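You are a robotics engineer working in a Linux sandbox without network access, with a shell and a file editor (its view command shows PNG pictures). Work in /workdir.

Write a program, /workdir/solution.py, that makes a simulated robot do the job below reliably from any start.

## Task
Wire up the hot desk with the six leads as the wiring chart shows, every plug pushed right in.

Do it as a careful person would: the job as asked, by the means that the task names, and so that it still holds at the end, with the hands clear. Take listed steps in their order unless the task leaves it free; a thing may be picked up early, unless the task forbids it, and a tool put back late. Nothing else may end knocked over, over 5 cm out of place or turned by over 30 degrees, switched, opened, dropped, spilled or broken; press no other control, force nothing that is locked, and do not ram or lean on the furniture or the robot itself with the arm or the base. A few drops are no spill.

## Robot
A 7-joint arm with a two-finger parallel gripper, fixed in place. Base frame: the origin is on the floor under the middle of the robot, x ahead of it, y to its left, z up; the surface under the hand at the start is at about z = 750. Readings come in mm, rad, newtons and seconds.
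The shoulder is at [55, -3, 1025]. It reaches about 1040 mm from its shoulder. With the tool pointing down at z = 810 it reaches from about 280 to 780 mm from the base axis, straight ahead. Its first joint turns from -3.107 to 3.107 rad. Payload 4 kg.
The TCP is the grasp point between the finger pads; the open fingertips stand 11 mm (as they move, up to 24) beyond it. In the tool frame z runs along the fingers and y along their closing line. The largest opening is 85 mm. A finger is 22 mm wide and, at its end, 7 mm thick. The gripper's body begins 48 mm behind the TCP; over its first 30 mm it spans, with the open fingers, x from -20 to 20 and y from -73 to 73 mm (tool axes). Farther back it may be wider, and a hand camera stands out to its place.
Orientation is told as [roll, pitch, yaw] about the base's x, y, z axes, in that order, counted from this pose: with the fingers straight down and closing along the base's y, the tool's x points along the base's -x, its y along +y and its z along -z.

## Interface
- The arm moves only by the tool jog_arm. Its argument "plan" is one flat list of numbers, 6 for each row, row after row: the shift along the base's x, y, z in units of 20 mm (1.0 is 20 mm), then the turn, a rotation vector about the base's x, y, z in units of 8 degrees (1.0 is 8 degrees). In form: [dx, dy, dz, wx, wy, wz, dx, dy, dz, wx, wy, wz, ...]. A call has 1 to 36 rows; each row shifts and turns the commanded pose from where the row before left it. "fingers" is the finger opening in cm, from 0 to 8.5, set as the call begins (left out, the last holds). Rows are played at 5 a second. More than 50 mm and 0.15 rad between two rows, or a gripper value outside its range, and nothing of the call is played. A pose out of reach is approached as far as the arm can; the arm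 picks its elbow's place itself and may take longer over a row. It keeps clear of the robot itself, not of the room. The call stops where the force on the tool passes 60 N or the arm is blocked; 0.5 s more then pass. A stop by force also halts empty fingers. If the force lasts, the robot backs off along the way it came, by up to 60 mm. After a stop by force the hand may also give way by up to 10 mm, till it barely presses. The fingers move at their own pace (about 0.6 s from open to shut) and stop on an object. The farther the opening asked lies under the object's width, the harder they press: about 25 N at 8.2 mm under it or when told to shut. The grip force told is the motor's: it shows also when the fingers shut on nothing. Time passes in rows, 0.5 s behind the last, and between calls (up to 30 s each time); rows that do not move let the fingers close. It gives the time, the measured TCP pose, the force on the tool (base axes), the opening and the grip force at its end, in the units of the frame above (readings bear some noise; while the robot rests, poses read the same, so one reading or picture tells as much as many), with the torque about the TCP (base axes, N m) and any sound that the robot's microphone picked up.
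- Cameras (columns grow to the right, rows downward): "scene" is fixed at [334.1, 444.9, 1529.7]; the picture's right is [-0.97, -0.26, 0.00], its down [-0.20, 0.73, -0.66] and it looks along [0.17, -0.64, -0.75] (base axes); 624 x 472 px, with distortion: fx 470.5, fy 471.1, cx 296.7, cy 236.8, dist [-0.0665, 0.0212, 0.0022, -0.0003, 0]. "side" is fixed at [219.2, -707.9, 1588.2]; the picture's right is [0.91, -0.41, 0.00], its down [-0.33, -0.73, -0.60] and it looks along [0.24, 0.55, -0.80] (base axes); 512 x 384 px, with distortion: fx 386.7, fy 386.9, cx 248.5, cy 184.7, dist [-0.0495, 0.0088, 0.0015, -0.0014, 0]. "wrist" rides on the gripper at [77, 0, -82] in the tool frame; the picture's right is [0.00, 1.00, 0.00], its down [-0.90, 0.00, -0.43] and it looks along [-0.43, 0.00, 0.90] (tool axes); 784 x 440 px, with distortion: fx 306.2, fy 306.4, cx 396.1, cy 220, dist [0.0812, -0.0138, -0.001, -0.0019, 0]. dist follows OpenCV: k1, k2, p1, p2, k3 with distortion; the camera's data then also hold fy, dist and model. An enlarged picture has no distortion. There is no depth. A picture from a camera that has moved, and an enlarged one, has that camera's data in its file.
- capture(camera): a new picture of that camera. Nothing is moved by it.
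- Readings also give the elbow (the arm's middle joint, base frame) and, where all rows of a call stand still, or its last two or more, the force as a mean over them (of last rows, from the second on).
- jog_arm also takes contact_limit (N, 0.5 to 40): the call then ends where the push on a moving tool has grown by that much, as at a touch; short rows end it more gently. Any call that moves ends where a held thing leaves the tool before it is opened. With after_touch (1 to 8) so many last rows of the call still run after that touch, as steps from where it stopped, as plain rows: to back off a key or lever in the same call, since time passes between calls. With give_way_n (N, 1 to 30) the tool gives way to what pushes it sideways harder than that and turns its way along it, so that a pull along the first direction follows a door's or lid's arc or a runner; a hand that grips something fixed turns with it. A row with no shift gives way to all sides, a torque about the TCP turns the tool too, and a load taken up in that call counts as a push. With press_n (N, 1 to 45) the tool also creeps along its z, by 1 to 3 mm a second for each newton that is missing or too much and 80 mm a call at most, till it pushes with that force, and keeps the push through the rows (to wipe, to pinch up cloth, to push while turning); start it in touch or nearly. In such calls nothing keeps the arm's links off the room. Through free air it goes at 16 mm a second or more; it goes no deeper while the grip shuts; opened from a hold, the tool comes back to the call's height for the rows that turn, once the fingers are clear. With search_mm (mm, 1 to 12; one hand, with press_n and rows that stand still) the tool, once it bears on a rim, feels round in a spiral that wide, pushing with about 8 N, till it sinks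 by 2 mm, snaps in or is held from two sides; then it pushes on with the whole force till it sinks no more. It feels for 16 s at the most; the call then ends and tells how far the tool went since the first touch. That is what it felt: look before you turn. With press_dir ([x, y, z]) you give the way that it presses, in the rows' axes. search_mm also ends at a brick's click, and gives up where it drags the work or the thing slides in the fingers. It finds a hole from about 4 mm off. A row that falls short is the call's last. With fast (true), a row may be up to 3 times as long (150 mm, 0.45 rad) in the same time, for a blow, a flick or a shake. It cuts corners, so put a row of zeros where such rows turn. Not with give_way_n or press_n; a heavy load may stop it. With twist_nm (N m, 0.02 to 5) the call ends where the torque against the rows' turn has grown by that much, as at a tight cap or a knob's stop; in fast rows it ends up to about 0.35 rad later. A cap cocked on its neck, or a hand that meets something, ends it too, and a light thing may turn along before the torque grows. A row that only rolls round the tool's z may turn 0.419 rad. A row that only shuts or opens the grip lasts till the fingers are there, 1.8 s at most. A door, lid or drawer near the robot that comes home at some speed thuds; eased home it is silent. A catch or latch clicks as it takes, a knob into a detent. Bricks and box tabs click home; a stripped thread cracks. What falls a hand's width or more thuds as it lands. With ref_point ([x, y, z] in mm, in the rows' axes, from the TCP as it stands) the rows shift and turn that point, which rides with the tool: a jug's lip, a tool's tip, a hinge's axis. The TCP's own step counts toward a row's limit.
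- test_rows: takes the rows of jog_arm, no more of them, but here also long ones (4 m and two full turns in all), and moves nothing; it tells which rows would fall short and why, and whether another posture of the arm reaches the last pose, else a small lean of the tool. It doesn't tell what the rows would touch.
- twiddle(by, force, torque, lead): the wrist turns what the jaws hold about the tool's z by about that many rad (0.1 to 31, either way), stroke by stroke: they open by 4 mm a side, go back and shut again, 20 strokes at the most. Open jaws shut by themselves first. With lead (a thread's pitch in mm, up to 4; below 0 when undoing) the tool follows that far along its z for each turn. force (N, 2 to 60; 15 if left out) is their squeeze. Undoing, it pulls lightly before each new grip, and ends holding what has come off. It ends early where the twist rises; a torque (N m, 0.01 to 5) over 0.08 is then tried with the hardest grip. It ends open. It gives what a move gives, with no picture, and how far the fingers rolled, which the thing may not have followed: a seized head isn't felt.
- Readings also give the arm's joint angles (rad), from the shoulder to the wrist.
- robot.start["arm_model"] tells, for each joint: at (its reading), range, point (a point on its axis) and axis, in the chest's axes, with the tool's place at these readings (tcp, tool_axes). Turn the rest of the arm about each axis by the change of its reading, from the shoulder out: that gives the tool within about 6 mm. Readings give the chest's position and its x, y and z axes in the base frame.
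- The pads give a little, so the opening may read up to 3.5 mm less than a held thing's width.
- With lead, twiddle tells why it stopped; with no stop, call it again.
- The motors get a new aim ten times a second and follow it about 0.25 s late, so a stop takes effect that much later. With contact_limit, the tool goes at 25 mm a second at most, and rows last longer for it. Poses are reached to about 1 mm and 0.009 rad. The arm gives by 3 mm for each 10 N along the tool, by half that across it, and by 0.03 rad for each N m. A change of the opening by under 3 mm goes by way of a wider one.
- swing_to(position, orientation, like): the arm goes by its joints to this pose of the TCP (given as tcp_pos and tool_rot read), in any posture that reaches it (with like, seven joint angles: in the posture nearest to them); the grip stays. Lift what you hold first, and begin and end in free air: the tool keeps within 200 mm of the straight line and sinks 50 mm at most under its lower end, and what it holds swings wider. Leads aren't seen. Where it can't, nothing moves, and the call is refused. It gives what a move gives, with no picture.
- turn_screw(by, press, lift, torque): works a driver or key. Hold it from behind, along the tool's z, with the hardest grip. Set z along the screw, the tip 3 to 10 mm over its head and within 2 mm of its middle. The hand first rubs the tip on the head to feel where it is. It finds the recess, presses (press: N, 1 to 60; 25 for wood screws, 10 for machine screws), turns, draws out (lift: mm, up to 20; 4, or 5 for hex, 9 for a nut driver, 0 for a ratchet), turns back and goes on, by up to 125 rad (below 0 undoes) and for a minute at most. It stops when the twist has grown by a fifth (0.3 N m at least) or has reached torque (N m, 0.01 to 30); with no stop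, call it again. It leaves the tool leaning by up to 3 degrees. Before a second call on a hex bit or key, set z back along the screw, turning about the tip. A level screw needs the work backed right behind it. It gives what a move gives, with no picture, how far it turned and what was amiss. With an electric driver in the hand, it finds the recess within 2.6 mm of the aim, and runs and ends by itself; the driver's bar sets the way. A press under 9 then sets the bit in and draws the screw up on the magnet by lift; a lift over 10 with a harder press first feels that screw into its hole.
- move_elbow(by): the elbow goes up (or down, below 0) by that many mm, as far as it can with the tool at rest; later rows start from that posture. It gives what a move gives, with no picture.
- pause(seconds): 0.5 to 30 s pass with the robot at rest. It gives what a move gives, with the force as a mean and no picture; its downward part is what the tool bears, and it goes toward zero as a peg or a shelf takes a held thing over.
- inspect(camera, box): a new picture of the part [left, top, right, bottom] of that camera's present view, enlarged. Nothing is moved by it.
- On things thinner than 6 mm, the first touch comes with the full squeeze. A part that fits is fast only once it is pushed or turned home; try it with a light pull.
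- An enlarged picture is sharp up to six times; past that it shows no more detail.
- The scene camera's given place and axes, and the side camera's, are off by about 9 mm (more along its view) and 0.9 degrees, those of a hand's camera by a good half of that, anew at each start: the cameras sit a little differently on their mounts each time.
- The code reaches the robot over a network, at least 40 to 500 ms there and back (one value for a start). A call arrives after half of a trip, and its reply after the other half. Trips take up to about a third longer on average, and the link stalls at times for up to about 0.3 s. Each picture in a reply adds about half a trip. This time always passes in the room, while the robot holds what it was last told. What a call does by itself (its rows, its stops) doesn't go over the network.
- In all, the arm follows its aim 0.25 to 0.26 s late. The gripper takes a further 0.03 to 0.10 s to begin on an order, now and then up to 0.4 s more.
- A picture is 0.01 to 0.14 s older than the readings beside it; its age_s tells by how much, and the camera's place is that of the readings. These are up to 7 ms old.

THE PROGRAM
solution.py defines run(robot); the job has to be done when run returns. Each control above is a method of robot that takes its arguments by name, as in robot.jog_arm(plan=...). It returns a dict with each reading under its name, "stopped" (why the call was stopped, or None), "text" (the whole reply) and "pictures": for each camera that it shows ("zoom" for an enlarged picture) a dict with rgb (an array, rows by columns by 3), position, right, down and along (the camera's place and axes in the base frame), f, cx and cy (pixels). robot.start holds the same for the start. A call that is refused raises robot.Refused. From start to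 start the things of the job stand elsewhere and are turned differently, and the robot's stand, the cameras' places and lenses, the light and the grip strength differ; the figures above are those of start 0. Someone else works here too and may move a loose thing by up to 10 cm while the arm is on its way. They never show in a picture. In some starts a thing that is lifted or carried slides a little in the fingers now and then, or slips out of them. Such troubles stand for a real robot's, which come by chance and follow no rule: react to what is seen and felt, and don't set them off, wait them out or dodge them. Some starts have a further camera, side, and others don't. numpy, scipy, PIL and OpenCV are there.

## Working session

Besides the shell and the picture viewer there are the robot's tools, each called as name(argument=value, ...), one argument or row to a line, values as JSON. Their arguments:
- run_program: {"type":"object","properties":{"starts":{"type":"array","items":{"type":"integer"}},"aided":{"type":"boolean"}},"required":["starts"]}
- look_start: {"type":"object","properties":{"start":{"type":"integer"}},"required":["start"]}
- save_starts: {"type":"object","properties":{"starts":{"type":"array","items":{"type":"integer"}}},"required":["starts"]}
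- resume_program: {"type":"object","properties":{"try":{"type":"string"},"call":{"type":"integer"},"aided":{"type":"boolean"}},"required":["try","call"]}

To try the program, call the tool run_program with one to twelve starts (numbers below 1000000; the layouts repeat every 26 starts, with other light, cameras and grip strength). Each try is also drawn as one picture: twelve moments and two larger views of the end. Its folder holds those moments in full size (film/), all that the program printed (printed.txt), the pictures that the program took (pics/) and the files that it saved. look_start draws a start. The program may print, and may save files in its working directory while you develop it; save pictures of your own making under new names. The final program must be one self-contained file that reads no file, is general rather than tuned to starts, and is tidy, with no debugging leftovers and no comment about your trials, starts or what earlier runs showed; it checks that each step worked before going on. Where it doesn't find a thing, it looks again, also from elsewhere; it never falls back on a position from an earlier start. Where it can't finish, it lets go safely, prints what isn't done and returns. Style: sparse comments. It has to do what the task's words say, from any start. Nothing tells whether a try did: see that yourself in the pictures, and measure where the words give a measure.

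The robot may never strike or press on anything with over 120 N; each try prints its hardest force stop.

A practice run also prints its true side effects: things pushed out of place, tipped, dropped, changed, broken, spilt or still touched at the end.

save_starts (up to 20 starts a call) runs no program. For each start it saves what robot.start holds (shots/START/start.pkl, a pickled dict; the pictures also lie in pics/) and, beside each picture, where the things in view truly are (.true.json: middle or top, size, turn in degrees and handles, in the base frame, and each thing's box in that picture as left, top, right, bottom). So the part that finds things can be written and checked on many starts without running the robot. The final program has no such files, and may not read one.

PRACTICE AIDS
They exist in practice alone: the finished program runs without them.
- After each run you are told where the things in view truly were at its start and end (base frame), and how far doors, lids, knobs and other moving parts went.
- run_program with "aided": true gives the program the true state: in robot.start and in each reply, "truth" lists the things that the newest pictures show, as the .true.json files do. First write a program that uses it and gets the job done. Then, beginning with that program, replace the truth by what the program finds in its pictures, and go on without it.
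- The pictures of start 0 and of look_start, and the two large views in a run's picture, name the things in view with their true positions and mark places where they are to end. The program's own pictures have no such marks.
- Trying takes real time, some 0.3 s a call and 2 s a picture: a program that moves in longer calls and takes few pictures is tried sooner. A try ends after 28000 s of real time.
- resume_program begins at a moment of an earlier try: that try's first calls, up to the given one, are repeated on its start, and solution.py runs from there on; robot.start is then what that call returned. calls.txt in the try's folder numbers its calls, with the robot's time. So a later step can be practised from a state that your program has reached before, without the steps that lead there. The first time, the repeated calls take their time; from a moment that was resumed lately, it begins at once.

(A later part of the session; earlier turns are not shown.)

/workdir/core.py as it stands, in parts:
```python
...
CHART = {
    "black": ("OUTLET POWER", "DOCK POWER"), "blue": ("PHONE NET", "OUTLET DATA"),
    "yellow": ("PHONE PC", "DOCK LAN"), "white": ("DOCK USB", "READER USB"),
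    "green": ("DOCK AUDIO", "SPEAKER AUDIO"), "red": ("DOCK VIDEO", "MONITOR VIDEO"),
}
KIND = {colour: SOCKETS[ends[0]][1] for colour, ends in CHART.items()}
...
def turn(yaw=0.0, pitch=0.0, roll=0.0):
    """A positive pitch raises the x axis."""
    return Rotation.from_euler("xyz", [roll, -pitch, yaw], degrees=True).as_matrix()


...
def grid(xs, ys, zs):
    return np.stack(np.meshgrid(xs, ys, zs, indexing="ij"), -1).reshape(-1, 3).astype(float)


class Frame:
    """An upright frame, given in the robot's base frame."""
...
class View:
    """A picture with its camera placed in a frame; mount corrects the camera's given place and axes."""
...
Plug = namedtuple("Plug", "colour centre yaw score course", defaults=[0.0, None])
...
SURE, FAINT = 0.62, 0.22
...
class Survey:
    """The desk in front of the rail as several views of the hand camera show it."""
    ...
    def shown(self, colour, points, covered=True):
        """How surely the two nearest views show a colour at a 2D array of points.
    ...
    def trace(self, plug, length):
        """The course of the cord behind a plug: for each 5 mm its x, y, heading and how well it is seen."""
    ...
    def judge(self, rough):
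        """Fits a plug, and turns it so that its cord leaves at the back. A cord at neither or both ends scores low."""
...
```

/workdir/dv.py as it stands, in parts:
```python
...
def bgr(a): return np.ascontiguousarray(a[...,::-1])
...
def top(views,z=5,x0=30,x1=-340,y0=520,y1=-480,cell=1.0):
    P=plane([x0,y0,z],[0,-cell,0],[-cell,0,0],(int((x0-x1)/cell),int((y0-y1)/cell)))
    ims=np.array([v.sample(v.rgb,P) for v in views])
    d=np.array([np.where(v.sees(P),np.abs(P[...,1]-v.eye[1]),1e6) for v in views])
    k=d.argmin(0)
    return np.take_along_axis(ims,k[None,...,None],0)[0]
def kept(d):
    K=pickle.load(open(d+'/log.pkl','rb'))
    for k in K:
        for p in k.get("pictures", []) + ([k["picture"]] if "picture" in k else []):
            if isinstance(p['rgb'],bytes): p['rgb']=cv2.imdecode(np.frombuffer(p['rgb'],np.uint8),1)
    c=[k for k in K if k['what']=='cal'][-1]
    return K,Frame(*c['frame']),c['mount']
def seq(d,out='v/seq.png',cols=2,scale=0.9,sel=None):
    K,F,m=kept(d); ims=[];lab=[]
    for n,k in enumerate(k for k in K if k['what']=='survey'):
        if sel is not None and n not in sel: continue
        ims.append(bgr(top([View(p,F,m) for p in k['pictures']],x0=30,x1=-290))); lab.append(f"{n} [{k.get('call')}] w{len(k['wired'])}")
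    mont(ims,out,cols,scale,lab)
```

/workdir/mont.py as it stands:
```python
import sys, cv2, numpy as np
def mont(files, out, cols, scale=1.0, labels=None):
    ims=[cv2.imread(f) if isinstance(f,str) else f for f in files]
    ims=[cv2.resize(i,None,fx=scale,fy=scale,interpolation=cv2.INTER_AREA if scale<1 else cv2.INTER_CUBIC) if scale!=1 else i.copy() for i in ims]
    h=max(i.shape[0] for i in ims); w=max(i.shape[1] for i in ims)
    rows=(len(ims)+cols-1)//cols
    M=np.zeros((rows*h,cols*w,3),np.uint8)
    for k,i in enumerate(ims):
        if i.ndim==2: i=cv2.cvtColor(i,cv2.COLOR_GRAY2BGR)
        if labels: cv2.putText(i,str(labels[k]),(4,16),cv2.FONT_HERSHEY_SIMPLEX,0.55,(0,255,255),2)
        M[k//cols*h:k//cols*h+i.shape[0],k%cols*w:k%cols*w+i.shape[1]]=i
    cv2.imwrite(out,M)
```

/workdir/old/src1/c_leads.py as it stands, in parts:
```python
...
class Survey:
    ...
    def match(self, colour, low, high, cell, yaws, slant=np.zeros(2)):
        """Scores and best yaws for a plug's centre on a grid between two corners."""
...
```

run_program(
  starts=[1001,1002,1003,1004,1005,1006,1007,1008,1009,1010,1011,1012],
)

```text
start 1001: the program ran to its end; ended at 689 s after 311 calls; force stops 0; side effects: none; picture: runs/033_start1001/film.png
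truly, at the start (base frame, mm): black lead middle [340.0, 296.0, 752.0]; black plug middle [379.0, 416.0, 756.0], turned -28.0 degrees; black plug middle [435.0, 386.0, 756.0], turned -35.0 degrees; blue lead middle [383.0, 202.0, 754.0]; blue plug middle [458.0, 311.0, 756.0], turned -47.0 degrees; blue plug middle [496.0, 260.0, 756.0], turned -48.0 degrees; yellow lead middle [100.0, 606.0, 753.0]; yellow plug middle [218.0, 659.0, 756.0], turned -80.0 degrees; yellow plug middle [229.0, 596.0, 756.0], turned -80.0 degrees; white lead middle [559.0, -79.0, 751.0]; white plug middle [596.0, 44.0, 755.0], turned -31.0 degrees; white plug middle [651.0, 11.0, 755.0], turned -31.0 degrees; green lead middle [460.0, 246.0, 752.0]; green plug middle [555.0, 335.0, 755.0], turned -61.0 degrees; green plug middle [587.0, 279.0, 755.0], turned -61.0 degrees; red lead middle [568.0, 87.0, 753.0]
truly, at the end (base frame, mm): black lead middle [354.0, 384.0, 768.0]; black plug middle [420.0, 489.0, 792.0], turned -45.0 degrees; black plug middle [472.0, 437.0, 792.0], turned -45.0 degrees; blue lead middle [239.0, 503.0, 772.0]; blue plug middle [264.0, 647.0, 792.0], turned -45.0 degrees; blue plug middle [384.0, 528.0, 792.0], turned -46.0 degrees; yellow lead middle [336.0, 432.0, 775.0]; yellow plug middle [307.0, 604.0, 792.0], turned -45.0 degrees; yellow plug middle [509.0, 403.0, 792.0], turned -45.0 degrees; white lead middle [520.0, 223.0, 772.0]; white plug middle [543.0, 366.0, 792.0], turned -45.0 degrees; white plug middle [665.0, 244.0, 792.0], turned -45.0 degrees; green lead middle [613.0, 162.0, 771.0]; green plug middle [580.0, 332.0, 792.0], turned -45.0 degrees; green plug middle [723.0, 189.0, 792.0], turned -45.0 degrees; red lead middle [624.0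, 135.0, 771.0]
All twelve plugs are in and were pressed home.

start 1002: the program ran to its end; ended at 900 s after 415 calls; force stops 0; side effects: none; picture: runs/033_start1002/film.png
truly, at the start (base frame, mm): black lead middle [404.0, 138.0, 752.0]; black plug middle [531.0, 139.0, 756.0], turned -105.0 degrees; black plug middle [517.0, 76.0, 756.0], turned -105.0 degrees; blue lead middle [435.0, -106.0, 755.0]; blue plug middle [530.0, -17.0, 756.0], turned -61.0 degrees; blue plug middle [560.0, -73.0, 756.0], turned -61.0 degrees; yellow lead middle [290.0, 219.0, 752.0]; yellow plug middle [419.0, 224.0, 756.0], turned -103.0 degrees; yellow plug middle [406.0, 161.0, 757.0], turned -102.0 degrees; white lead middle [366.0, -515.0, 752.0]; white plug middle [451.0, -419.0, 755.0], turned -56.0 degrees; white plug middle [487.0, -472.0, 755.0], turned -56.0 degrees; green lead middle [389.0, -106.0, 753.0]; green plug middle [515.0, -139.0, 756.0], turned -115.0 degrees; green plug middle [487.0, -190.0, 755.0], turned -113.0 degrees; red lead middle [340.0, -232.0, 753.0]
truly, at the end (base frame, mm): black lead middle [473.0, 13.0, 765.0]; black plug middle [593.0, 49.0, 792.0], turned -90.0 degrees; black plug middle [593.0, -25.0, 792.0], turned -90.0 degrees; blue lead middle [475.0, 184.0, 772.0]; blue plug middle [594.0, 270.0, 792.0], turned -90.0 degrees; blue plug middle [595.0, 101.0, 792.0], turned -90.0 degrees; yellow lead middle [494.0, 72.0, 773.0]; yellow plug middle [595.0, 210.0, 792.0], turned -90.0 degrees; yellow plug middle [595.0, -75.0, 792.0], turned -90.0 degrees; white lead middle [476.0, -215.0, 771.0]; white plug middle [593.0, -125.0, 792.0], turned -90.0 degrees; white plug middle [592.0, -298.0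, 793.0], turned -90.0 degrees; green lead middle [481.0, -278.0, 770.0]; green plug middle [595.0, -175.0, 792.0], turned -90.0 degrees; green plug middle [595.0, -378.0, 792.0], turned -90.0 degrees; red lead middle [486.0, -350.0, 772.0]
All twelve plugs are in and were pressed home.

start 1003: the program ran to its end; ended at 695 s after 327 calls; force stops 0; side effects: none; picture: runs/033_start1003/film.png
truly, at the start (base frame, mm): black lead middle [299.0, -41.0, 752.0]; black plug middle [389.0, 50.0, 756.0], turned -59.0 degrees; black plug middle [422.0, -5.0, 756.0], turned -59.0 degrees; blue lead middle [302.0, -171.0, 753.0]; blue plug middle [399.0, -85.0, 756.0], turned -63.0 degrees; blue plug middle [428.0, -142.0, 756.0], turned -63.0 degrees; yellow lead middle [243.0, 170.0, 752.0]; yellow plug middle [372.0, 177.0, 756.0], turned -101.0 degrees; yellow plug middle [360.0, 114.0, 756.0], turned -101.0 degrees; white lead middle [379.0, -534.0, 752.0]; white plug middle [478.0, -453.0, 755.0], turned -65.0 degrees; white plug middle [505.0, -511.0, 755.0], turned -65.0 degrees; green lead middle [342.0, -298.0, 752.0]; green plug middle [440.0, -212.0, 755.0], turned -61.0 degrees; green plug middle [470.0, -268.0, 755.0], turned -61.0 degrees; red lead middle [381.0, -365.0, 754.0]
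truly, at the end (base frame, mm): black lead middle [437.0, 9.0, 772.0]; black plug middle [543.0, -1.0, 792.0], turned -90.0 degrees; black plug middle [543.0, -75.0, 791.0], turned -90.0 degrees; blue lead middle [425.0, 133.0, 772.0]; blue plug middle [544.0, 220.0, 792.0], turned -90.0 degrees; blue plug middle [545.0, 51.0, 792.0], turned -90.0 degrees; yellow lead middle [443.0, 18.0, 777.0]; yellow plug middle [545.0, 160.0, 792.0], turned -90.0 degrees; yellow plug middle [544.0, -125.0, 792.0], turned -91.0 degrees; white lead middle [425.0, -263.0, 771.0]; white plug middle [542.0, -175.0, 792.0], turned -90.0 degrees; white plug middle [542.0, -348.0, 792.0], turned -90.0 degrees; green lead middle [442.0, -363.0, 774.0]; green plug middle [545.0, -225.0, 792.0], turned -90.0 degrees; green plug middle [545.0, -428.0, 792.0], turned -89.0 degrees; red lead middle [437.0, -397.0, 771.0]
All twelve plugs are in and were pressed home.

start 1004: the program ran to its end; ended at 682 s after 329 calls; force stops 0; side effects: none; picture: runs/033_start1004/film.png
truly, at the start (base frame, mm): black lead middle [261.0, 21.0, 752.0]; black plug middle [385.0, -15.0, 756.0], turned -121.0 degrees; black plug middle [352.0, -70.0, 756.0], turned -121.0 degrees; blue lead middle [377.0, -127.0, 753.0]; blue plug middle [497.0, -76.0, 756.0], turned -81.0 degrees; blue plug middle [507.0, -139.0, 756.0], turned -81.0 degrees; yellow lead middle [252.0, 195.0, 753.0]; yellow plug middle [381.0, 210.0, 756.0], turned -98.0 degrees; yellow plug middle [372.0, 147.0, 756.0], turned -98.0 degrees; white lead middle [298.0, -562.0, 752.0]; white plug middle [358.0, -443.0, 755.0], turned -36.0 degrees; white plug middle [418.0, -510.0, 755.0], turned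 -54.0 degrees; green lead middle [311.0, -262.0, 752.0]; green plug middle [435.0, -220.0, 755.0], turned -85.0 degrees; green plug middle [440.0, -284.0, 755.0], turned -85.0 degrees; red lead middle [381.0, -437.0, 754.0]
truly, at the end (base frame, mm): black lead middle [431.0, -1.0, 771.0]; black plug middle [543.0, -1.0, 792.0], turned -90.0 degrees; black plug middle [543.0, -75.0, 792.0], turned -90.0 degrees; blue lead middle [427.0, 122.0, 771.0]; blue plug middle [544.0, 220.0, 792.0], turned -90.0 degrees; blue plug middle [544.0, 51.0, 792.0], turned -90.0 degrees; yellow lead middle [442.0, 18.0, 778.0]; yellow plug middle [544.0, 160.0, 792.0], turned -90.0 degrees; yellow plug middle [545.0, -125.0, 792.0], turned -90.0 degrees; white lead middle [448.0, -303.0, 775.0]; white plug middle [543.0, -175.0, 792.0], turned -90.0 degrees; white plug middle [543.0, -348.0, 792.0], turned -90.0 degrees; green lead middle [447.0, -368.0, 773.0]; green plug middle [545.0, -225.0, 792.0], turned -90.0 degrees; green plug middle [545.0, -428.0, 792.0], turned -90.0 degrees; red lead middle [456.0, -399.0, 781.0]
All twelve plugs are in and were pressed home.

start 1005: the program ran to its end; ended at 1001 s after 441 calls; force stops 0; side effects: none; picture: runs/033_start1005/film.png
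truly, at the start (base frame, mm): black lead middle [295.0, -117.0, 752.0]; black plug middle [390.0, -203.0, 756.0], turned -146.0 degrees; black plug middle [337.0, -238.0, 756.0], turned -146.0 degrees; blue lead middle [215.0, -272.0, 753.0]; blue plug middle [339.0, -309.0, 756.0], turned -121.0 degrees; blue plug middle [306.0, -364.0, 756.0], turned -121.0 degrees; yellow lead middle [358.0, -154.0, 754.0]; yellow plug middle [467.0, -224.0, 756.0], turned -137.0 degrees; yellow plug middle [420.0, -268.0, 756.0], turned -137.0 degrees; white lead middle [-149.0, -544.0, 752.0]; white plug middle [-25.0, -579.0, 755.0], turned -120.0 degrees; white plug middle [-57.0, -634.0, 755.0], turned -120.0 degrees; green lead middle [130.0, -400.0, 752.0]; green plug middle [261.0, -404.0, 755.0], turned -106.0 degrees; green plug middle [243.0, -466.0, 755.0], turned -106.0 degrees; red lead middle [76.0, -473.0, 754.0]
truly, at the end (base frame, mm): black lead middle [360.0, -281.0, 769.0]; black plug middle [418.0, -349.0, 792.0], turned -135.0 degrees; black plug middle [366.0, -401.0, 791.0], turned -135.0 degrees; blue lead middle [433.0, -169.0, 771.0]; blue plug middle [576.0, -194.0, 792.0], turned -135.0 degrees; blue plug middle [457.0, -314.0, 792.0], turned -135.0 degrees; yellow lead middle [374.0, -269.0, 776.0]; yellow plug middle [534.0, -236.0, 792.0], turned -135.0 degrees; yellow plug middle [332.0, -438.0, 792.0], turned -135.0 degrees; white lead middle [152.0, -450.0, 771.0]; white plug middle [295.0, -472.0, 792.0], turned -135.0 degrees; white plug middle [173.0, -594.0, 792.0], turned -135.0 degrees; green lead middle [107.0, -500.0, 770.0]; green plug middle [262.0, -509.0, 792.0], turned -135.0 degrees; green plug middle [118.0, -652.0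, 792.0], turned -135.0 degrees; red lead middle [61.0, -556.0, 772.0]
All twelve plugs are in and were pressed home.

start 1006: the program ran to its end; ended at 707 s after 304 calls; force stops 0; side effects: none; picture: runs/033_start1006/film.png
truly, at the start (base frame, mm): black lead middle [431.0, 130.0, 752.0]; black plug middle [535.0, 207.0, 756.0], turned -67.0 degrees; black plug middle [557.0, 147.0, 756.0], turned -70.0 degrees; blue lead middle [401.0, 104.0, 755.0]; blue plug middle [528.0, 71.0, 757.0], turned -118.0 degrees; blue plug middle [496.0, 16.0, 756.0], turned -118.0 degrees; yellow lead middle [323.0, 252.0, 753.0]; yellow plug middle [439.0, 310.0, 756.0], turned -77.0 degrees; yellow plug middle [453.0, 248.0, 756.0], turned -77.0 degrees; white lead middle [428.0, -414.0, 752.0]; white plug middle [552.0, -383.0, 755.0], turned -91.0 degrees; white plug middle [552.0, -447.0, 755.0], turned -91.0 degrees; green lead middle [430.0, -45.0, 752.0]; green plug middle [559.0, -68.0, 755.0], turned -114.0 degrees; green plug middle [533.0, -126.0, 755.0], turned -114.0 degrees; red lead middle [357.0, -294.0, 753.0]
truly, at the end (base frame, mm): black lead middle [481.0, 100.0, 770.0]; black plug middle [593.0, 99.0, 792.0], turned -90.0 degrees; black plug middle [593.0, 25.0, 791.0], turned -90.0 degrees; blue lead middle [477.0, 223.0, 771.0]; blue plug middle [595.0, 320.0, 792.0], turned -90.0 degrees; blue plug middle [595.0, 151.0, 792.0], turned -90.0 degrees; yellow lead middle [493.0, 118.0, 777.0]; yellow plug middle [594.0, 260.0, 792.0], turned -90.0 degrees; yellow plug middle [594.0, -25.0, 792.0], turned -90.0 degrees; white lead middle [476.0, -165.0, 770.0]; white plug middle [592.0, -75.0, 792.0], turned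 -90.0 degrees; white plug middle [592.0, -248.0, 792.0], turned -90.0 degrees; green lead middle [479.0, -226.0, 770.0]; green plug middle [595.0, -125.0, 792.0], turned -90.0 degrees; green plug middle [595.0, -328.0, 792.0], turned -90.0 degrees; red lead middle [486.0, -301.0, 772.0]
All twelve plugs are in and were pressed home.

start 1007: the program ran to its end; ended at 697 s after 332 calls; force stops 0; side effects: none; picture: runs/033_start1007/film.png
truly, at the start (base frame, mm): black lead middle [228.0, 263.0, 752.0]; black plug middle [335.0, 334.0, 756.0], turned -70.0 degrees; black plug middle [356.0, 274.0, 756.0], turned -70.0 degrees; blue lead middle [357.0, 213.0, 753.0]; blue plug middle [436.0, 316.0, 756.0], turned -52.0 degrees; blue plug middle [476.0, 266.0, 756.0], turned -52.0 degrees; yellow lead middle [120.0, 421.0, 753.0]; yellow plug middle [223.0, 500.0, 756.0], turned -67.0 degrees; yellow plug middle [248.0, 442.0, 756.0], turned -67.0 degrees; white lead middle [660.0, -19.0, 752.0]; white plug middle [753.0, 70.0, 755.0], turned -59.0 degrees; white plug middle [784.0, 14.0, 755.0], turned -61.0 degrees; green lead middle [524.0, 176.0, 752.0]; green plug middle [628.0, 255.0, 755.0], turned -67.0 degrees; green plug middle [654.0, 196.0, 755.0], turned -67.0 degrees; red lead middle [578.0, -11.0, 754.0]
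truly, at the end (base frame, mm): black lead middle [429.0, 307.0, 769.0]; black plug middle [490.0, 418.0, 792.0], turned -45.0 degrees; black plug middle [543.0, 366.0, 792.0], turned -45.0 degrees; blue lead middle [311.0, 432.0, 772.0]; blue plug middle [336.0, 576.0, 792.0], turned -45.0 degrees; blue plug middle [455.0, 456.0, 792.0], turned -45.0 degrees; yellow lead middle [407.0, 360.0, 778.0]; yellow plug middle [378.0, 534.0, 792.0], turned -45.0 degrees; yellow plug middle [580.0, 332.0, 792.0], turned -45.0 degrees; white lead middle [597.0, 147.0, 770.0]; white plug middle [613.0, 295.0, 792.0], turned -45.0 degrees; white plug middle [736.0, 173.0, 792.0], turned -45.0 degrees; green lead middle [640.0, 107.0, 772.0]; green plug middle [651.0, 262.0, 792.0], turned -45.0 degrees; green plug middle [794.0, 118.0, 792.0], turned -45.0 degrees; red lead middle [698.0, 60.0, 771.0]
All twelve plugs are in and were pressed home.

start 1008: the program ran to its end; ended at 639 s after 294 calls; force stops 0; side effects: none; picture: runs/033_start1008/film.png
truly, at the start (base frame, mm): black lead middle [347.0, 365.0, 752.0]; black plug middle [428.0, 458.0, 756.0], turned -48.0 degrees; black plug middle [471.0, 410.0, 756.0], turned -48.0 degrees; blue lead middle [346.0, 244.0, 754.0]; blue plug middle [414.0, 356.0, 756.0], turned -45.0 degrees; blue plug middle [458.0, 308.0, 757.0], turned -47.0 degrees; yellow lead middle [140.0, 503.0, 753.0]; yellow plug middle [206.0, 614.0, 756.0], turned -45.0 degrees; yellow plug middle [251.0, 569.0, 756.0], turned -45.0 degrees; white lead middle [567.0, -4.0, 752.0]; white plug middle [635.0, 105.0, 755.0], turned -46.0 degrees; white plug middle [679.0, 59.0, 755.0], turned -46.0 degrees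; green lead middle [413.0, 237.0, 752.0]; green plug middle [525.0, 305.0, 755.0], turned -73.0 degrees; green plug middle [544.0, 244.0, 755.0], turned -73.0 degrees; red lead middle [568.0, 98.0, 753.0]
truly, at the end (base frame, mm): black lead middle [346.0, 394.0, 768.0]; black plug middle [420.0, 489.0, 792.0], turned -45.0 degrees; black plug middle [472.0, 437.0, 792.0], turned -45.0 degrees; blue lead middle [240.0, 503.0, 773.0]; blue plug middle [265.0, 647.0, 792.0], turned -45.0 degrees; blue plug middle [384.0, 527.0, 792.0], turned -45.0 degrees; yellow lead middle [336.0, 432.0, 775.0]; yellow plug middle [307.0, 604.0, 792.0], turned -45.0 degrees; yellow plug middle [509.0, 403.0, 792.0], turned -45.0 degrees; white lead middle [555.0, 206.0, 772.0]; white plug middle [543.0, 366.0, 792.0], turned -45.0 degrees; white plug middle [665.0, 243.0, 792.0], turned -45.0 degrees; green lead middle [562.0, 189.0, 767.0]; green plug middle [580.0, 332.0, 792.0], turned -45.0 degrees; green plug middle [723.0, 189.0, 792.0], turned -45.0 degrees; red lead middle [621.0, 158.0, 774.0]
All twelve plugs are in and were pressed home.

start 1009: the program ran to its end; ended at 1778 s after 862 calls; force stops 0; side effects: none; picture: runs/033_start1009/film.png
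truly, at the start (base frame, mm): black lead middle [351.0, 130.0, 752.0]; black plug middle [480.0, 128.0, 756.0], turned -105.0 degrees; black plug middle [463.0, 67.0, 756.0], turned -105.0 degrees; blue lead middle [293.0, -49.0, 753.0]; blue plug middle [419.0, -17.0, 756.0], turned -90.0 degrees; blue plug middle [419.0, -81.0, 756.0], turned -90.0 degrees; yellow lead middle [346.0, 245.0, 753.0]; yellow plug middle [463.0, 300.0, 756.0], turned -79.0 degrees; yellow plug middle [475.0, 237.0, 756.0], turned -79.0 degrees; white lead middle [311.0, -374.0, 752.0]; white plug middle [424.0, -418.0, 755.0], turned -129.0 degrees; white plug middle [410.0, -455.0, 755.0], turned -117.0 degrees; green lead middle [343.0, -220.0, 752.0]; green plug middle [449.0, -143.0, 755.0], turned -68.0 degrees; green plug middle [473.0, -202.0, 755.0], turned -68.0 degrees; red lead middle [396.0, -312.0, 754.0]
truly, at the end (base frame, mm): black lead middle [421.0, 15.0, 769.0]; black plug middle [543.0, 49.0, 792.0], turned -90.0 degrees; black plug middle [543.0, -25.0, 791.0], turned -90.0 degrees; blue lead middle [425.0, 185.0, 771.0]; blue plug middle [545.0, 270.0, 792.0], turned -90.0 degrees; blue plug middle [545.0, 101.0, 792.0], turned -90.0 degrees; yellow lead middle [443.0, 68.0, 777.0]; yellow plug middle [545.0, 210.0, 792.0], turned -90.0 degrees; yellow plug middle [544.0, -75.0, 792.0], turned -90.0 degrees; white lead middle [444.0, -206.0, 783.0]; white plug middle [542.0, -125.0, 792.0], turned 90.0 degrees; white plug middle [542.0, -298.0, 792.0], turned -90.0 degrees; green lead middle [429.0, -277.0, 770.0]; green plug middle [545.0, -175.0, 792.0], turned -90.0 degrees; green plug middle [545.0, -378.0, 792.0], turned -90.0 degrees; red lead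 middle [436.0, -352.0, 772.0]
All twelve plugs are in and were pressed home.

start 1010: the program ran to its end; ended at 658 s after 312 calls; force stops 0; side effects: none; picture: runs/033_start1010/film.png
truly, at the start (base frame, mm): black lead middle [186.0, 519.0, 752.0]; black plug middle [269.0, 617.0, 756.0], turned -55.0 degrees; black plug middle [306.0, 565.0, 756.0], turned -55.0 degrees; blue lead middle [263.0, 356.0, 753.0]; blue plug middle [337.0, 462.0, 756.0], turned -49.0 degrees; blue plug middle [379.0, 413.0, 756.0], turned -49.0 degrees; yellow lead middle [90.0, 509.0, 754.0]; yellow plug middle [190.0, 600.0, 756.0], turned -60.0 degrees; yellow plug middle [212.0, 538.0, 756.0], turned -59.0 degrees; white lead middle [562.0, 0.0, 752.0]; white plug middle [583.0, 126.0, 755.0], turned -24.0 degrees; white plug middle [642.0, 101.0, 755.0], turned -24.0 degrees; green lead middle [406.0, 238.0, 752.0]; green plug middle [484.0, 343.0, 755.0], turned -50.0 degrees; green plug middle [524.0, 294.0, 755.0], turned -50.0 degrees; red lead middle [562.0, 146.0, 753.0]
truly, at the end (base frame, mm): black lead middle [308.0, 439.0, 767.0]; black plug middle [384.0, 525.0, 792.0], turned -45.0 degrees; black plug middle [436.0, 472.0, 792.0], turned -45.0 degrees; blue lead middle [205.0, 538.0, 771.0]; blue plug middle [229.0, 682.0, 792.0], turned -45.0 degrees; blue plug middle [349.0, 563.0, 792.0], turned -45.0 degrees; yellow lead middle [301.0, 466.0, 775.0]; yellow plug middle [272.0, 640.0, 792.0], turned -44.0 degrees; yellow plug middle [473.0, 438.0, 792.0], turned -45.0 degrees; white lead middle [483.0, 261.0, 770.0]; white plug middle [507.0, 401.0, 792.0], turned -45.0 degrees; white plug middle [630.0, 279.0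, 792.0], turned -45.0 degrees; green lead middle [545.0, 210.0, 768.0]; green plug middle [544.0, 368.0, 792.0], turned -45.0 degrees; green plug middle [687.0, 224.0, 791.0], turned -45.0 degrees; red lead middle [586.0, 184.0, 774.0]
All twelve plugs are in and were pressed home.

start 1011: the program ran to its end; ended at 644 s after 310 calls; force stops 0; side effects: none; picture: runs/033_start1011/film.png
truly, at the start (base frame, mm): black lead middle [269.0, 426.0, 752.0]; black plug middle [368.0, 508.0, 756.0], turned -65.0 degrees; black plug middle [395.0, 450.0, 756.0], turned -65.0 degrees; blue lead middle [376.0, 152.0, 753.0]; blue plug middle [434.0, 268.0, 756.0], turned -41.0 degrees; blue plug middle [483.0, 226.0, 756.0], turned -41.0 degrees; yellow lead middle [146.0, 561.0, 753.0]; yellow plug middle [229.0, 660.0, 756.0], turned -54.0 degrees; yellow plug middle [267.0, 608.0, 756.0], turned -54.0 degrees; white lead middle [620.0, 74.0, 752.0]; white plug middle [720.0, 154.0, 755.0], turned -66.0 degrees; white plug middle [746.0, 96.0, 755.0], turned -66.0 degrees; green lead middle [492.0, 203.0, 754.0]; green plug middle [464.0, 335.0, 755.0], turned -13.0 degrees; green plug middle [526.0, 320.0, 755.0], turned -13.0 degrees; red lead middle [538.0, 148.0, 753.0]
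truly, at the end (base frame, mm): black lead middle [351.0, 387.0, 769.0]; black plug middle [420.0, 489.0, 792.0], turned -45.0 degrees; black plug middle [472.0, 437.0, 792.0], turned -45.0 degrees; blue lead middle [240.0, 503.0, 773.0]; blue plug middle [265.0, 647.0, 792.0], turned -45.0 degrees; blue plug middle [384.0, 527.0, 792.0], turned -45.0 degrees; yellow lead middle [336.0, 431.0, 776.0]; yellow plug middle [307.0, 604.0, 792.0], turned -45.0 degrees; yellow plug middle [509.0, 403.0, 792.0], turned -45.0 degrees; white lead middle [528.0, 216.0, 771.0]; white plug middle [543.0, 366.0, 792.0], turned -45.0 degrees; white plug middle [665.0, 243.0, 792.0], turned -45.0 degrees; green lead middle [586.0, 195.0, 777.0]; green plug middle [580.0, 332.0, 792.0], turned -45.0 degrees; green plug middle [723.0, 189.0, 792.0], turned -45.0 degrees; red lead middle [626.0, 132.0, 772.0]
All twelve plugs are in and were pressed home.

start 1012: the program ran to its end; ended at 796 s after 346 calls; force stops 0; side effects: none; picture: runs/033_start1012/film.png
truly, at the start (base frame, mm): black lead middle [221.0, 256.0, 751.0]; black plug middle [285.0, 368.0, 756.0], turned -44.0 degrees; black plug middle [330.0, 324.0, 756.0], turned -44.0 degrees; blue lead middle [397.0, 266.0, 753.0]; blue plug middle [484.0, 363.0, 756.0], turned -56.0 degrees; blue plug middle [520.0, 309.0, 756.0], turned -56.0 degrees; yellow lead middle [97.0, 376.0, 752.0]; yellow plug middle [169.0, 484.0, 756.0], turned -48.0 degrees; yellow plug middle [212.0, 437.0, 756.0], turned -48.0 degrees; white lead middle [629.0, -40.0, 752.0]; white plug middle [699.0, 68.0, 755.0], turned -47.0 degrees; white plug middle [742.0, 21.0, 755.0], turned -47.0 degrees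; green lead middle [521.0, 134.0, 752.0]; green plug middle [554.0, 260.0, 755.0], turned -28.0 degrees; green plug middle [610.0, 230.0, 755.0], turned -32.0 degrees; red lead middle [564.0, 83.0, 754.0]
truly, at the end (base frame, mm): black lead middle [398.0, 339.0, 768.0]; black plug middle [455.0, 454.0, 791.0], turned -45.0 degrees; black plug middle [507.0, 402.0, 792.0], turned -45.0 degrees; blue lead middle [276.0, 467.0, 771.0]; blue plug middle [300.0, 612.0, 792.0], turned -45.0 degrees; blue plug middle [419.0, 492.0, 792.0], turned -45.0 degrees; yellow lead middle [371.0, 397.0, 777.0]; yellow plug middle [342.0, 569.0, 792.0], turned -45.0 degrees; yellow plug middle [544.0, 367.0, 792.0], turned -45.0 degrees; white lead middle [562.0, 182.0, 770.0]; white plug middle [578.0, 331.0, 792.0], turned -45.0 degrees; white plug middle [700.0, 208.0, 792.0], turned -45.0 degrees; green lead middle [604.0, 144.0, 770.0]; green plug middle [615.0, 297.0, 792.0], turned -45.0 degrees; green plug middle [758.0, 153.0, 792.0], turned -45.0 degrees; red lead middle [664.0, 94.0, 772.0]
All twelve plugs are in and were pressed home.
```

```bash
cd /workdir && cat dv.py && ls runs/033_start1009 runs/033_start1009/pics | head -30 && head -30 runs/033_start1009/calls.txt | cut -c1-200; grep -E "survey" runs/030_start47/log.txt | cut -c1-170
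```

```text
import core
from core import *
import pickle,time,glob,json
from mont import mont
np.set_printoptions(precision=1,suppress=True,linewidth=200)
def bgr(a): return np.ascontiguousarray(a[...,::-1])
def load(d):
    L=pickle.load(open(d+'/log.pkl','rb')); L['F']=Frame(*L['frame']); return L
def top(views,z=5,x0=30,x1=-340,y0=520,y1=-480,cell=1.0):
    P=plane([x0,y0,z],[0,-cell,0],[-cell,0,0],(int((x0-x1)/cell),int((y0-y1)/cell)))
    ims=np.array([v.sample(v.rgb,P) for v in views])
    d=np.array([np.where(v.sees(P),np.abs(P[...,1]-v.eye[1]),1e6) for v in views])
    k=d.argmin(0)
    return np.take_along_axis(ims,k[None,...,None],0)[0]
def kept(d):
    K=pickle.load(open(d+'/log.pkl','rb'))
    for k in K:
        for p in k.get("pictures", []) + ([k["picture"]] if "picture" in k else []):
            if isinstance(p['rgb'],bytes): p['rgb']=cv2.imdecode(np.frombuffer(p['rgb'],np.uint8),1)
    c=[k for k in K if k['what']=='cal'][-1]
    return K,Frame(*c['frame']),c['mount']
def seq(d,out='v/seq.png',cols=2,scale=0.9,sel=None):
    K,F,m=kept(d); ims=[];lab=[]
    for n,k in enumerate(k for k in K if k['what']=='survey'):
        if sel is not None and n not in sel: continue
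        ims.append(bgr(top([View(p,F,m) for p in k['pictures']],x0=30,x1=-290))); lab.append(f"{n} [{k.get('call')}] w{len(k['wired'])}")
    mont(ims,out,cols,scale,lab)
runs/033_start1009:
calls.txt
film
film.png
pics
printed.txt
solution.py

runs/033_start1009/pics:
000_scene.json
000_scene.png
000_side.json
000_side.png
000_wrist.json
000_wrist.png
004_wrist.json
004_wrist.png
007_wrist.json
007_wrist.png
009_wrist.json
009_wrist.png
012_wrist.json
012_wrist.png
014_wrist.json
014_wrist.png
017_wrist.json
017_wrist.png
020_wrist.json
020_wrist.png
022_wrist.json
1 14.4 s swing_to
2 16.8 s jog_arm
3 17.0 s capture
4 19.9 s jog_arm
5 20.1 s capture
6 22.7 s jog_arm
7 22.9 s capture
8 25.4 s jog_arm
9 25.6 s capture
10 28.6 s jog_arm
11 28.9 s capture
12 31.5 s jog_arm
13 31.7 s capture
14 39.9 s jog_arm
15 40.1 s capture
16 42.1 s jog_arm
17 42.3 s capture
18 44.4 s jog_arm
19 44.6 s capture
20 46.7 s jog_arm
21 47.0 s capture
22 55.7 s jog_arm
23 59.8 s jog_arm
24 61.9 s jog_arm
25 63.4 s jog_arm
26 67.6 s jog_arm
27 68.9 s jog_arm
28 73.0 s jog_arm
29 76.2 s jog_arm
30 78.3 s jog_arm
[21] survey 0 black:[(-91,192,-14,0.85),(-75,254,-14,0.82)] blue:[(-138,108,0,0.88),(-137,44,0,0.86)] yellow:[(-94,425,11,0.83),(-81,362,11,0.82)] white:[(-131,-292,-38,0
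[37] survey 1 black:[(-70,254,24,0.82)] blue:[(-137,44,0,0.86),(-137,108,0,0.82)] yellow:[(-94,425,11,0.83),(-81,362,11,0.82)] white:[(-131,-293,-38,0.84),(-145,-330,-28,
[55] survey 2 blue:[(-137,44,0,0.87),(-137,108,0,0.85)] yellow:[(-94,425,11,0.83),(-81,362,10,0.82)] white:[(-131,-293,-38,0.84),(-145,-330,-27,0.83)] green:[(-108,-18,21
[70] survey 3 blue:[(-99,166,-47,0.82)] yellow:[(-94,425,11,0.83),(-82,362,11,0.8)] white:[(-131,-293,-40,0.83),(-145,-330,-28,0.8)] green:[(-84,-76,23,0.81),(-108,-17,21
[87] survey 4 yellow:[(-94,425,11,0.83),(-82,362,11,0.81)] white:[(-131,-293,-38,0.84),(-144,-330,-28,0.8)] green:[(-84,-76,21,0.8),(-107,-17,21,0.8)] red:[(-39,-131,16,0
[103] survey 5 yellow:[(-96,303,45,0.83)] white:[(-131,-293,-38,0.85),(-145,-330,-28,0.81)] green:[(-83,-76,23,0.82),(-108,-17,21,0.8)] red:[(-39,-131,16,0.87),(-32,-190,
[126] survey 6 white:[(-131,-293,-38,0.82),(-144,-330,-28,0.77)] green:[(-83,-76,23,0.81),(-108,-17,21,0.78)] red:[(-39,-131,16,0.87),(-31,-190,14,0.85)]
[142] survey 7 white:[(-131,-292,-38,0.86),(-145,-329,-27,0.56)] green:[(-84,-76,23,0.8),(-108,-17,21,0.78)] red:[(-53,-147,38,0.88)]
[157] survey 8 white:[(-145,-330,-28,0.76),(-287,-262,154,0.0)] green:[(-83,-76,23,0.81),(-108,-17,23,0.79)]
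[173] survey 9 white:[(-145,-330,-28,0.78),(-286,-261,151,0.0)] green:[(-108,-19,44,0.77)]
[190] survey 10 white:[(-145,-330,-28,0.82),(-286,-262,157,0.0)]
[200] survey 11 white:[(-145,-330,-25,0.83),(-180,-256,-37,0.0)]
[212] survey 12 white:[(-145,-330,-27,0.83),(-250,-279,156,0.0)]
[227] survey 13 white:[(-191,-402,-60,0.83),(-287,-285,141,0.0)]
[237] survey 14 white:[(-191,-402,-58,0.83),(-183,-252,-34,0.0)]
[249] survey 15 white:[(-191,-402,-58,0.84)]
[267] survey 16 white:[(-160,-183,-171,0.0)]
[277] survey 17 white:[(-160,-183,-174,0.0)]
[289] survey 18 white:[(-165,-183,-174,0.0)]
[302] survey 19 white:[(-160,-183,-171,0.0)]
[312] survey 20 white:[(-160,-183,-177,0.0)]
[324] survey 21 white:[(-160,-183,-174,0.0)]
[339] survey 22 white:[(-114,-306,-30,0.29)]
[351] survey 23 white:[(-122,-327,-57,0.63)]
[370] survey 24
[438] survey 25
[451] survey 26
```

```bash
cd /workdir && python3 - <<'E'
from dv import *
K,F,m=kept('runs/030_start47'); S=[k for k in K if k['what']=='survey']
ims=[];lab=[]
for n in (0,7,8,13,16,22,23,24):
    ims.append(bgr(top([View(p,F,m) for p in S[n]['pictures']],x0=30,x1=-340,y0=60,y1=-480))); lab.append(f"{n}")
mont(ims,'v/seq.png',4,0.9,lab)
E
```

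```text
(no output)
```

View /workdir/v/seq.png

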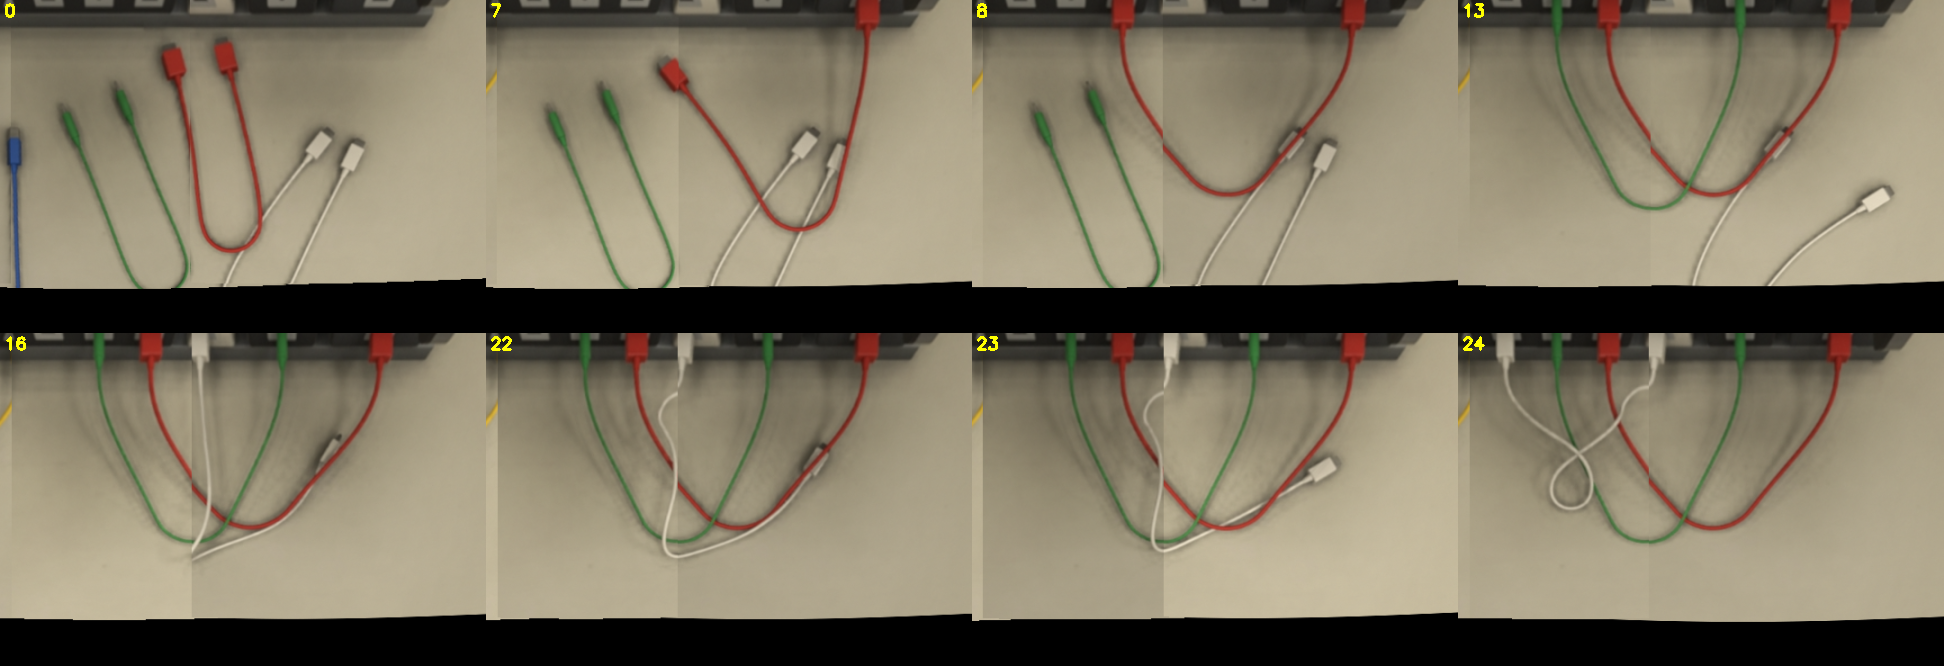

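```bash
cd /workdir && cat > t22.py <<'E'
from dv import *
import sys,re,ast
def parse(d):
    out={}
    for l in open(d+'/log.txt'):
        m=re.match(r'\[\d+\] survey (\d+)(.*)',l)
        if m: out[int(m[1])]={c:ast.literal_eval(p) for c,p in re.findall(r'(\w+):(\[\S*\])',m[2])}
    return out
for d in sorted(sum([glob.glob(a) for a in sys.argv[1:]],[])):
    L=parse(d); S=None; mem={}
    for n in sorted(L):
        if S is None:
            K,F,m=kept(d); S=[k for k in K if k['what']=='survey']
        sv=None
        for c,P in L[n].items():
            need=sum(x not in S[n]['wired'] for x in CHART[c]); sure=[p for p in P if p[3]>SURE]
            old=[p for p in mem.get(c,[]) if all(np.hypot(p[0]-q[0],p[1]-q[1])>20 for q in sure)]
            keepm=[]
            if len(sure)<need:
                sv=sv or Survey([View(p,Frame(*S[n]['frame']),S[n]['mount']) for p in S[n]['pictures']])
                for p in old:
                    pl=Plug(c,np.array([p[0],p[1],KIND[c].height/2]),p[2])
                    back=sv.trace(pl,120)[:,3]; fore=sv.trace(pl._replace(yaw=pl.yaw+180),55)[2:,3].mean()
                    body=(pl.centre+grid(np.arange(-14,15,2),np.arange(-4,5,2),[2])@turn(pl.yaw).T)[None]
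                    a,o=sv.shown("any",body).mean(),sv.shown(c,body).mean()
                    j=sv.judge(pl)
                    nxt=next(([q for q in L[k].get(c,[]) if q[3]>SURE and np.hypot(p[0]-q[0],p[1]-q[1])<60] for k in sorted(L) if k>n),None)
                    if back.mean()>0.25 and a>0.15:
                        keepm.append(p)
                        print(d[5:8],d.split('start')[1],n,c,p[:3],f"back {back[:8].mean():.2f} {back.mean():.2f} fore {fore:.2f} any {a:.2f} own {o:.2f} j {j.score:.2f}",'now',[q for q in P if q[3]<=SURE],flush=True)
            mem[c]=sure+keepm
E
time python3 t22.py "runs/030_start*" "runs/031_start*" "runs/027_start*" | cut -c1-170
```

```text
027 10 1 yellow (-95, 380, -13) back 0.85 0.94 fore 0.00 any 0.72 own 0.72 j 0.58 now [(-94, 381, -10, 0.58)]
027 10 4 yellow (-94, 381, -11) back 0.74 0.90 fore 0.00 any 0.73 own 0.73 j 0.62 now [(-94, 381, -11, 0.62)]
027 10 7 white (-193, -347, -27) back 0.47 0.42 fore 0.00 any 0.44 own 0.27 j 0.33 now [(-193, -349, -24, 0.33)]
027 11 8 white (-56, -341, 27) back 0.73 0.85 fore 0.00 any 0.73 own 0.73 j 0.62 now [(-56, -342, 25, 0.62)]
027 12 4 yellow (-214, 375, 33) back 0.53 0.42 fore 0.00 any 0.59 own 0.55 j 0.57 now [(-213, 376, 35, 0.56)]
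027 12 12 white (-129, -344, -11) back 0.61 0.66 fore 0.00 any 0.75 own 0.75 j 0.56 now [(-129, -343, -10, 0.56)]
027 14 6 white (-118, -346, 30) back 0.90 0.93 fore 0.00 any 0.54 own 0.54 j 0.54 now [(-119, -346, 31, 0.54)]
027 14 7 white (-154, -293, 31) back 0.86 0.78 fore 0.00 any 0.76 own 0.69 j 0.61 now [(-155, -294, 28, 0.61)]
027 14 12 white (-157, -295, 31) back 0.86 0.85 fore 0.00 any 0.78 own 0.75 j 0.62 now [(-155, -294, 28, 0.62)]
027 14 14 white (-155, -294, 31) back 0.87 0.84 fore 0.00 any 0.78 own 0.72 j 0.62 now [(-155, -294, 28, 0.62)]
027 18 7 white (-54, -371, -5) back 0.48 0.42 fore 0.00 any 0.93 own 0.93 j 0.62 now [(-54, -372, -4, 0.62)]
027 19 1 black (-182, 224, -25) back 0.86 0.68 fore 0.00 any 0.53 own 0.35 j 0.44 now [(-174, 238, -20, 0.59), (-175, 228, -11, 0.58)]
027 20 3 blue (-113, 83, 0) back 0.21 0.58 fore 0.00 any 0.89 own 0.89 j 0.55 now [(-113, 82, 0, 0.55)]
030 38 7 white (-129, -343, -11) back 0.66 0.70 fore 0.00 any 0.76 own 0.76 j 0.55 now [(-128, -343, -11, 0.55)]
030 40 3 white (-119, -346, 30) back 0.91 0.93 fore 0.00 any 0.45 own 0.45 j 0.48 now [(-119, -346, 30, 0.48)]
030 40 11 blue (-92, 115, 53) back 0.98 0.99 fore 0.00 any 0.90 own 0.90 j 0.65 now [(-95, 110, 51, 0.59)]
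030 43 6 yellow (-71, 232, 0) back 0.79 0.62 fore 0.04 any 0.61 own 0.61 j 0.34 now [(-55, 231, 0, 0.54)]
030 43 7 yellow (-71, 232, 0) back 0.84 0.63 fore 0.03 any 0.62 own 0.62 j 0.35 now [(-55, 231, 0, 0.55)]
030 43 8 yellow (-71, 232, 0) back 0.82 0.62 fore 0.07 any 0.60 own 0.60 j 0.34 now [(-55, 231, 1, 0.54)]
030 43 9 yellow (-71, 232, 0) back 0.82 0.62 fore 0.03 any 0.61 own 0.61 j 0.35 now [(-56, 231, 0, 0.53)]
030 43 9 white (-156, -260, 25) back 0.86 0.85 fore 0.00 any 0.75 own 0.73 j 0.62 now [(-156, -260, 24, 0.62)]
030 43 10 yellow (-71, 232, 0) back 0.79 0.62 fore 0.07 any 0.61 own 0.61 j 0.35 now [(-55, 231, 0, 0.54)]
030 43 10 white (-156, -260, 25) back 0.83 0.84 fore 0.00 any 0.75 own 0.73 j 0.62 now [(-155, -260, 24, 0.62)]
030 43 11 yellow (-71, 232, 0) back 0.80 0.62 fore 0.08 any 0.59 own 0.59 j 0.34 now [(-55, 231, 0, 0.54)]
030 43 11 white (-156, -260, 25) back 0.86 0.86 fore 0.00 any 0.75 own 0.73 j 0.62 now [(-156, -260, 24, 0.62)]
030 43 12 white (-156, -260, 25) back 0.85 0.85 fore 0.00 any 0.75 own 0.73 j 0.62 now [(-155, -260, 23, 0.62)]
030 45 1 black (-182, 224, -25) back 0.76 0.57 fore 0.00 any 0.81 own 0.79 j 0.54 now [(-177, 233, -20, 0.62), (-179, 224, -15, 0.54)]
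030 47 7 white (-144, -330, -28) back 0.85 0.76 fore 0.00 any 0.70 own 0.70 j 0.56 now [(-145, -329, -27, 0.56)]
030 47 8 white (-131, -292, -38) back 0.00 0.48 fore 0.00 any 0.28 own 0.24 j 0.01 now [(-287, -262, 154, 0.0)]
030 47 9 white (-131, -292, -38) back 0.00 0.50 fore 0.00 any 0.34 own 0.29 j 0.10 now [(-286, -261, 151, 0.0)]
030 47 10 white (-131, -292, -38) back 0.04 0.55 fore 0.00 any 0.31 own 0.29 j 0.16 now [(-286, -262, 157, 0.0)]
030 47 11 white (-131, -292, -38) back 0.00 0.58 fore 0.00 any 0.27 own 0.21 j 0.09 now [(-180, -256, -37, 0.0)]
030 47 12 white (-131, -292, -38) back 0.02 0.60 fore 0.00 any 0.36 own 0.30 j 0.20 now [(-250, -279, 156, 0.0)]
030 47 13 white (-131, -292, -38) back 0.00 0.47 fore 0.00 any 0.25 own 0.20 j -0.03 now [(-287, -285, 141, 0.0)]
030 47 14 white (-131, -292, -38) back 0.00 0.57 fore 0.00 any 0.29 own 0.25 j 0.05 now [(-183, -252, -34, 0.0)]
030 47 15 white (-131, -292, -38) back 0.00 0.59 fore 0.00 any 0.37 own 0.31 j 0.16 now []
030 47 16 white (-131, -292, -38) back 0.00 0.49 fore 0.29 any 0.18 own 0.13 j -0.00 now [(-160, -183, -171, 0.0)]
030 51 4 white (-78, -347, -35) back 0.09 0.59 fore 0.00 any 0.62 own 0.62 j 0.49 now [(-78, -348, -33, 0.48)]
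030 51 5 white (-78, -347, -35) back 0.00 0.50 fore 0.00 any 0.56 own 0.56 j 0.43 now [(-78, -347, -31, 0.43)]
030 51 6 white (-78, -347, -35) back 0.09 0.60 fore 0.00 any 0.59 own 0.58 j 0.55 now [(-78, -348, -33, 0.55)]
030 51 7 white (-78, -347, -35) back 0.01 0.54 fore 0.00 any 0.54 own 0.53 j 0.50 now [(-78, -348, -31, 0.5)]
030 51 8 white (-78, -347, -35) back 0.00 0.58 fore 0.00 any 0.55 own 0.55 j 0.50 now [(-78, -347, -31, 0.5)]
030 51 9 white (-78, -347, -35) back 0.00 0.57 fore 0.00 any 0.56 own 0.56 j 0.48 now [(-77, -348, -33, 0.49)]
030 51 10 white (-78, -347, -35) back 0.00 0.53 fore 0.00 any 0.58 own 0.58 j 0.50 now [(-77, -348, -33, 0.5)]
030 51 11 white (-78, -347, -35) back 0.01 0.54 fore 0.00 any 0.55 own 0.55 j 0.50 now [(-78, -347, -33, 0.5)]
030 51 12 white (-78, -347, -35) back 0.01 0.49 fore 0.00 any 0.54 own 0.54 j 0.39 now [(-78, -347, -31, 0.39)]
030 51 13 white (-78, -347, -35) back 0.06 0.51 fore 0.00 any 0.54 own 0.54 j 0.48 now [(-78, -347, -31, 0.48)]
030 51 14 white (-78, -347, -35) back 0.12 0.60 fore 0.00 any 0.59 own 0.59 j 0.54 now [(-78, -347, -31, 0.53)]
030 56 15 red (-24, -185, -23) back 0.98 0.78 fore 0.00 any 0.62 own 0.62 j 0.61 now [(-24, -184, -23, 0.62)]
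030 56 16 red (-24, -185, -23) back 0.47 0.41 fore 0.00 any 0.67 own 0.67 j 0.58 now [(-25, -187, -18, 0.58)]
030 57 7 white (-140, -354, 24) back 0.86 0.90 fore 0.00 any 0.48 own 0.47 j 0.55 now [(-140, -355, 23, 0.55)]
031 36 1 yellow (-95, 380, -14) back 0.88 0.95 fore 0.00 any 0.70 own 0.70 j 0.59 now [(-95, 380, -11, 0.59)]
031 36 7 white (-194, -348, -27) back 0.57 0.52 fore 0.00 any 0.57 own 0.46 j 0.42 now [(-194, -348, -26, 0.42)]
031 50 2 yellow (-198, 333, 0) back 0.99 0.53 fore 0.00 any 0.71 own 0.64 j 0.61 now [(-197, 333, 0, 0.61)]
031 50 3 yellow (-198, 333, 0) back 0.98 0.56 fore 0.00 any 0.71 own 0.65 j 0.61 now [(-197, 333, 0, 0.61)]
031 50 4 yellow (-198, 333, 0) back 0.98 0.53 fore 0.00 any 0.70 own 0.62 j 0.60 now [(-197, 333, 0, 0.6)]
031 50 5 yellow (-198, 333, 0) back 0.99 0.53 fore 0.00 any 0.70 own 0.62 j 0.60 now [(-198, 332, 0, 0.6)]
031 50 6 yellow (-198, 333, 0) back 0.98 0.52 fore 0.00 any 0.70 own 0.63 j 0.60 now [(-197, 333, 0, 0.6)]
031 54 9 white (-135, -347, 7) back 0.00 0.44 fore 0.00 any 0.64 own 0.64 j 0.24 now [(-286, -308, -174, 0.0)]
031 54 10 white (-146, -285, 8) back 0.89 0.85 fore 0.00 any 0.46 own 0.40 j 0.40 now [(-147, -284, 8, 0.4)]
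031 54 11 white (-146, -285, 8) back 0.88 0.83 fore 0.00 any 0.45 own 0.39 j 0.38 now [(-147, -285, 8, 0.38)]
031 54 12 white (-146, -285, 8) back 0.89 0.87 fore 0.00 any 0.45 own 0.40 j 0.41 now [(-147, -285, 8, 0.41)]
real	1m30.570s
user	1m26.255s
sys	0m6.696s
```

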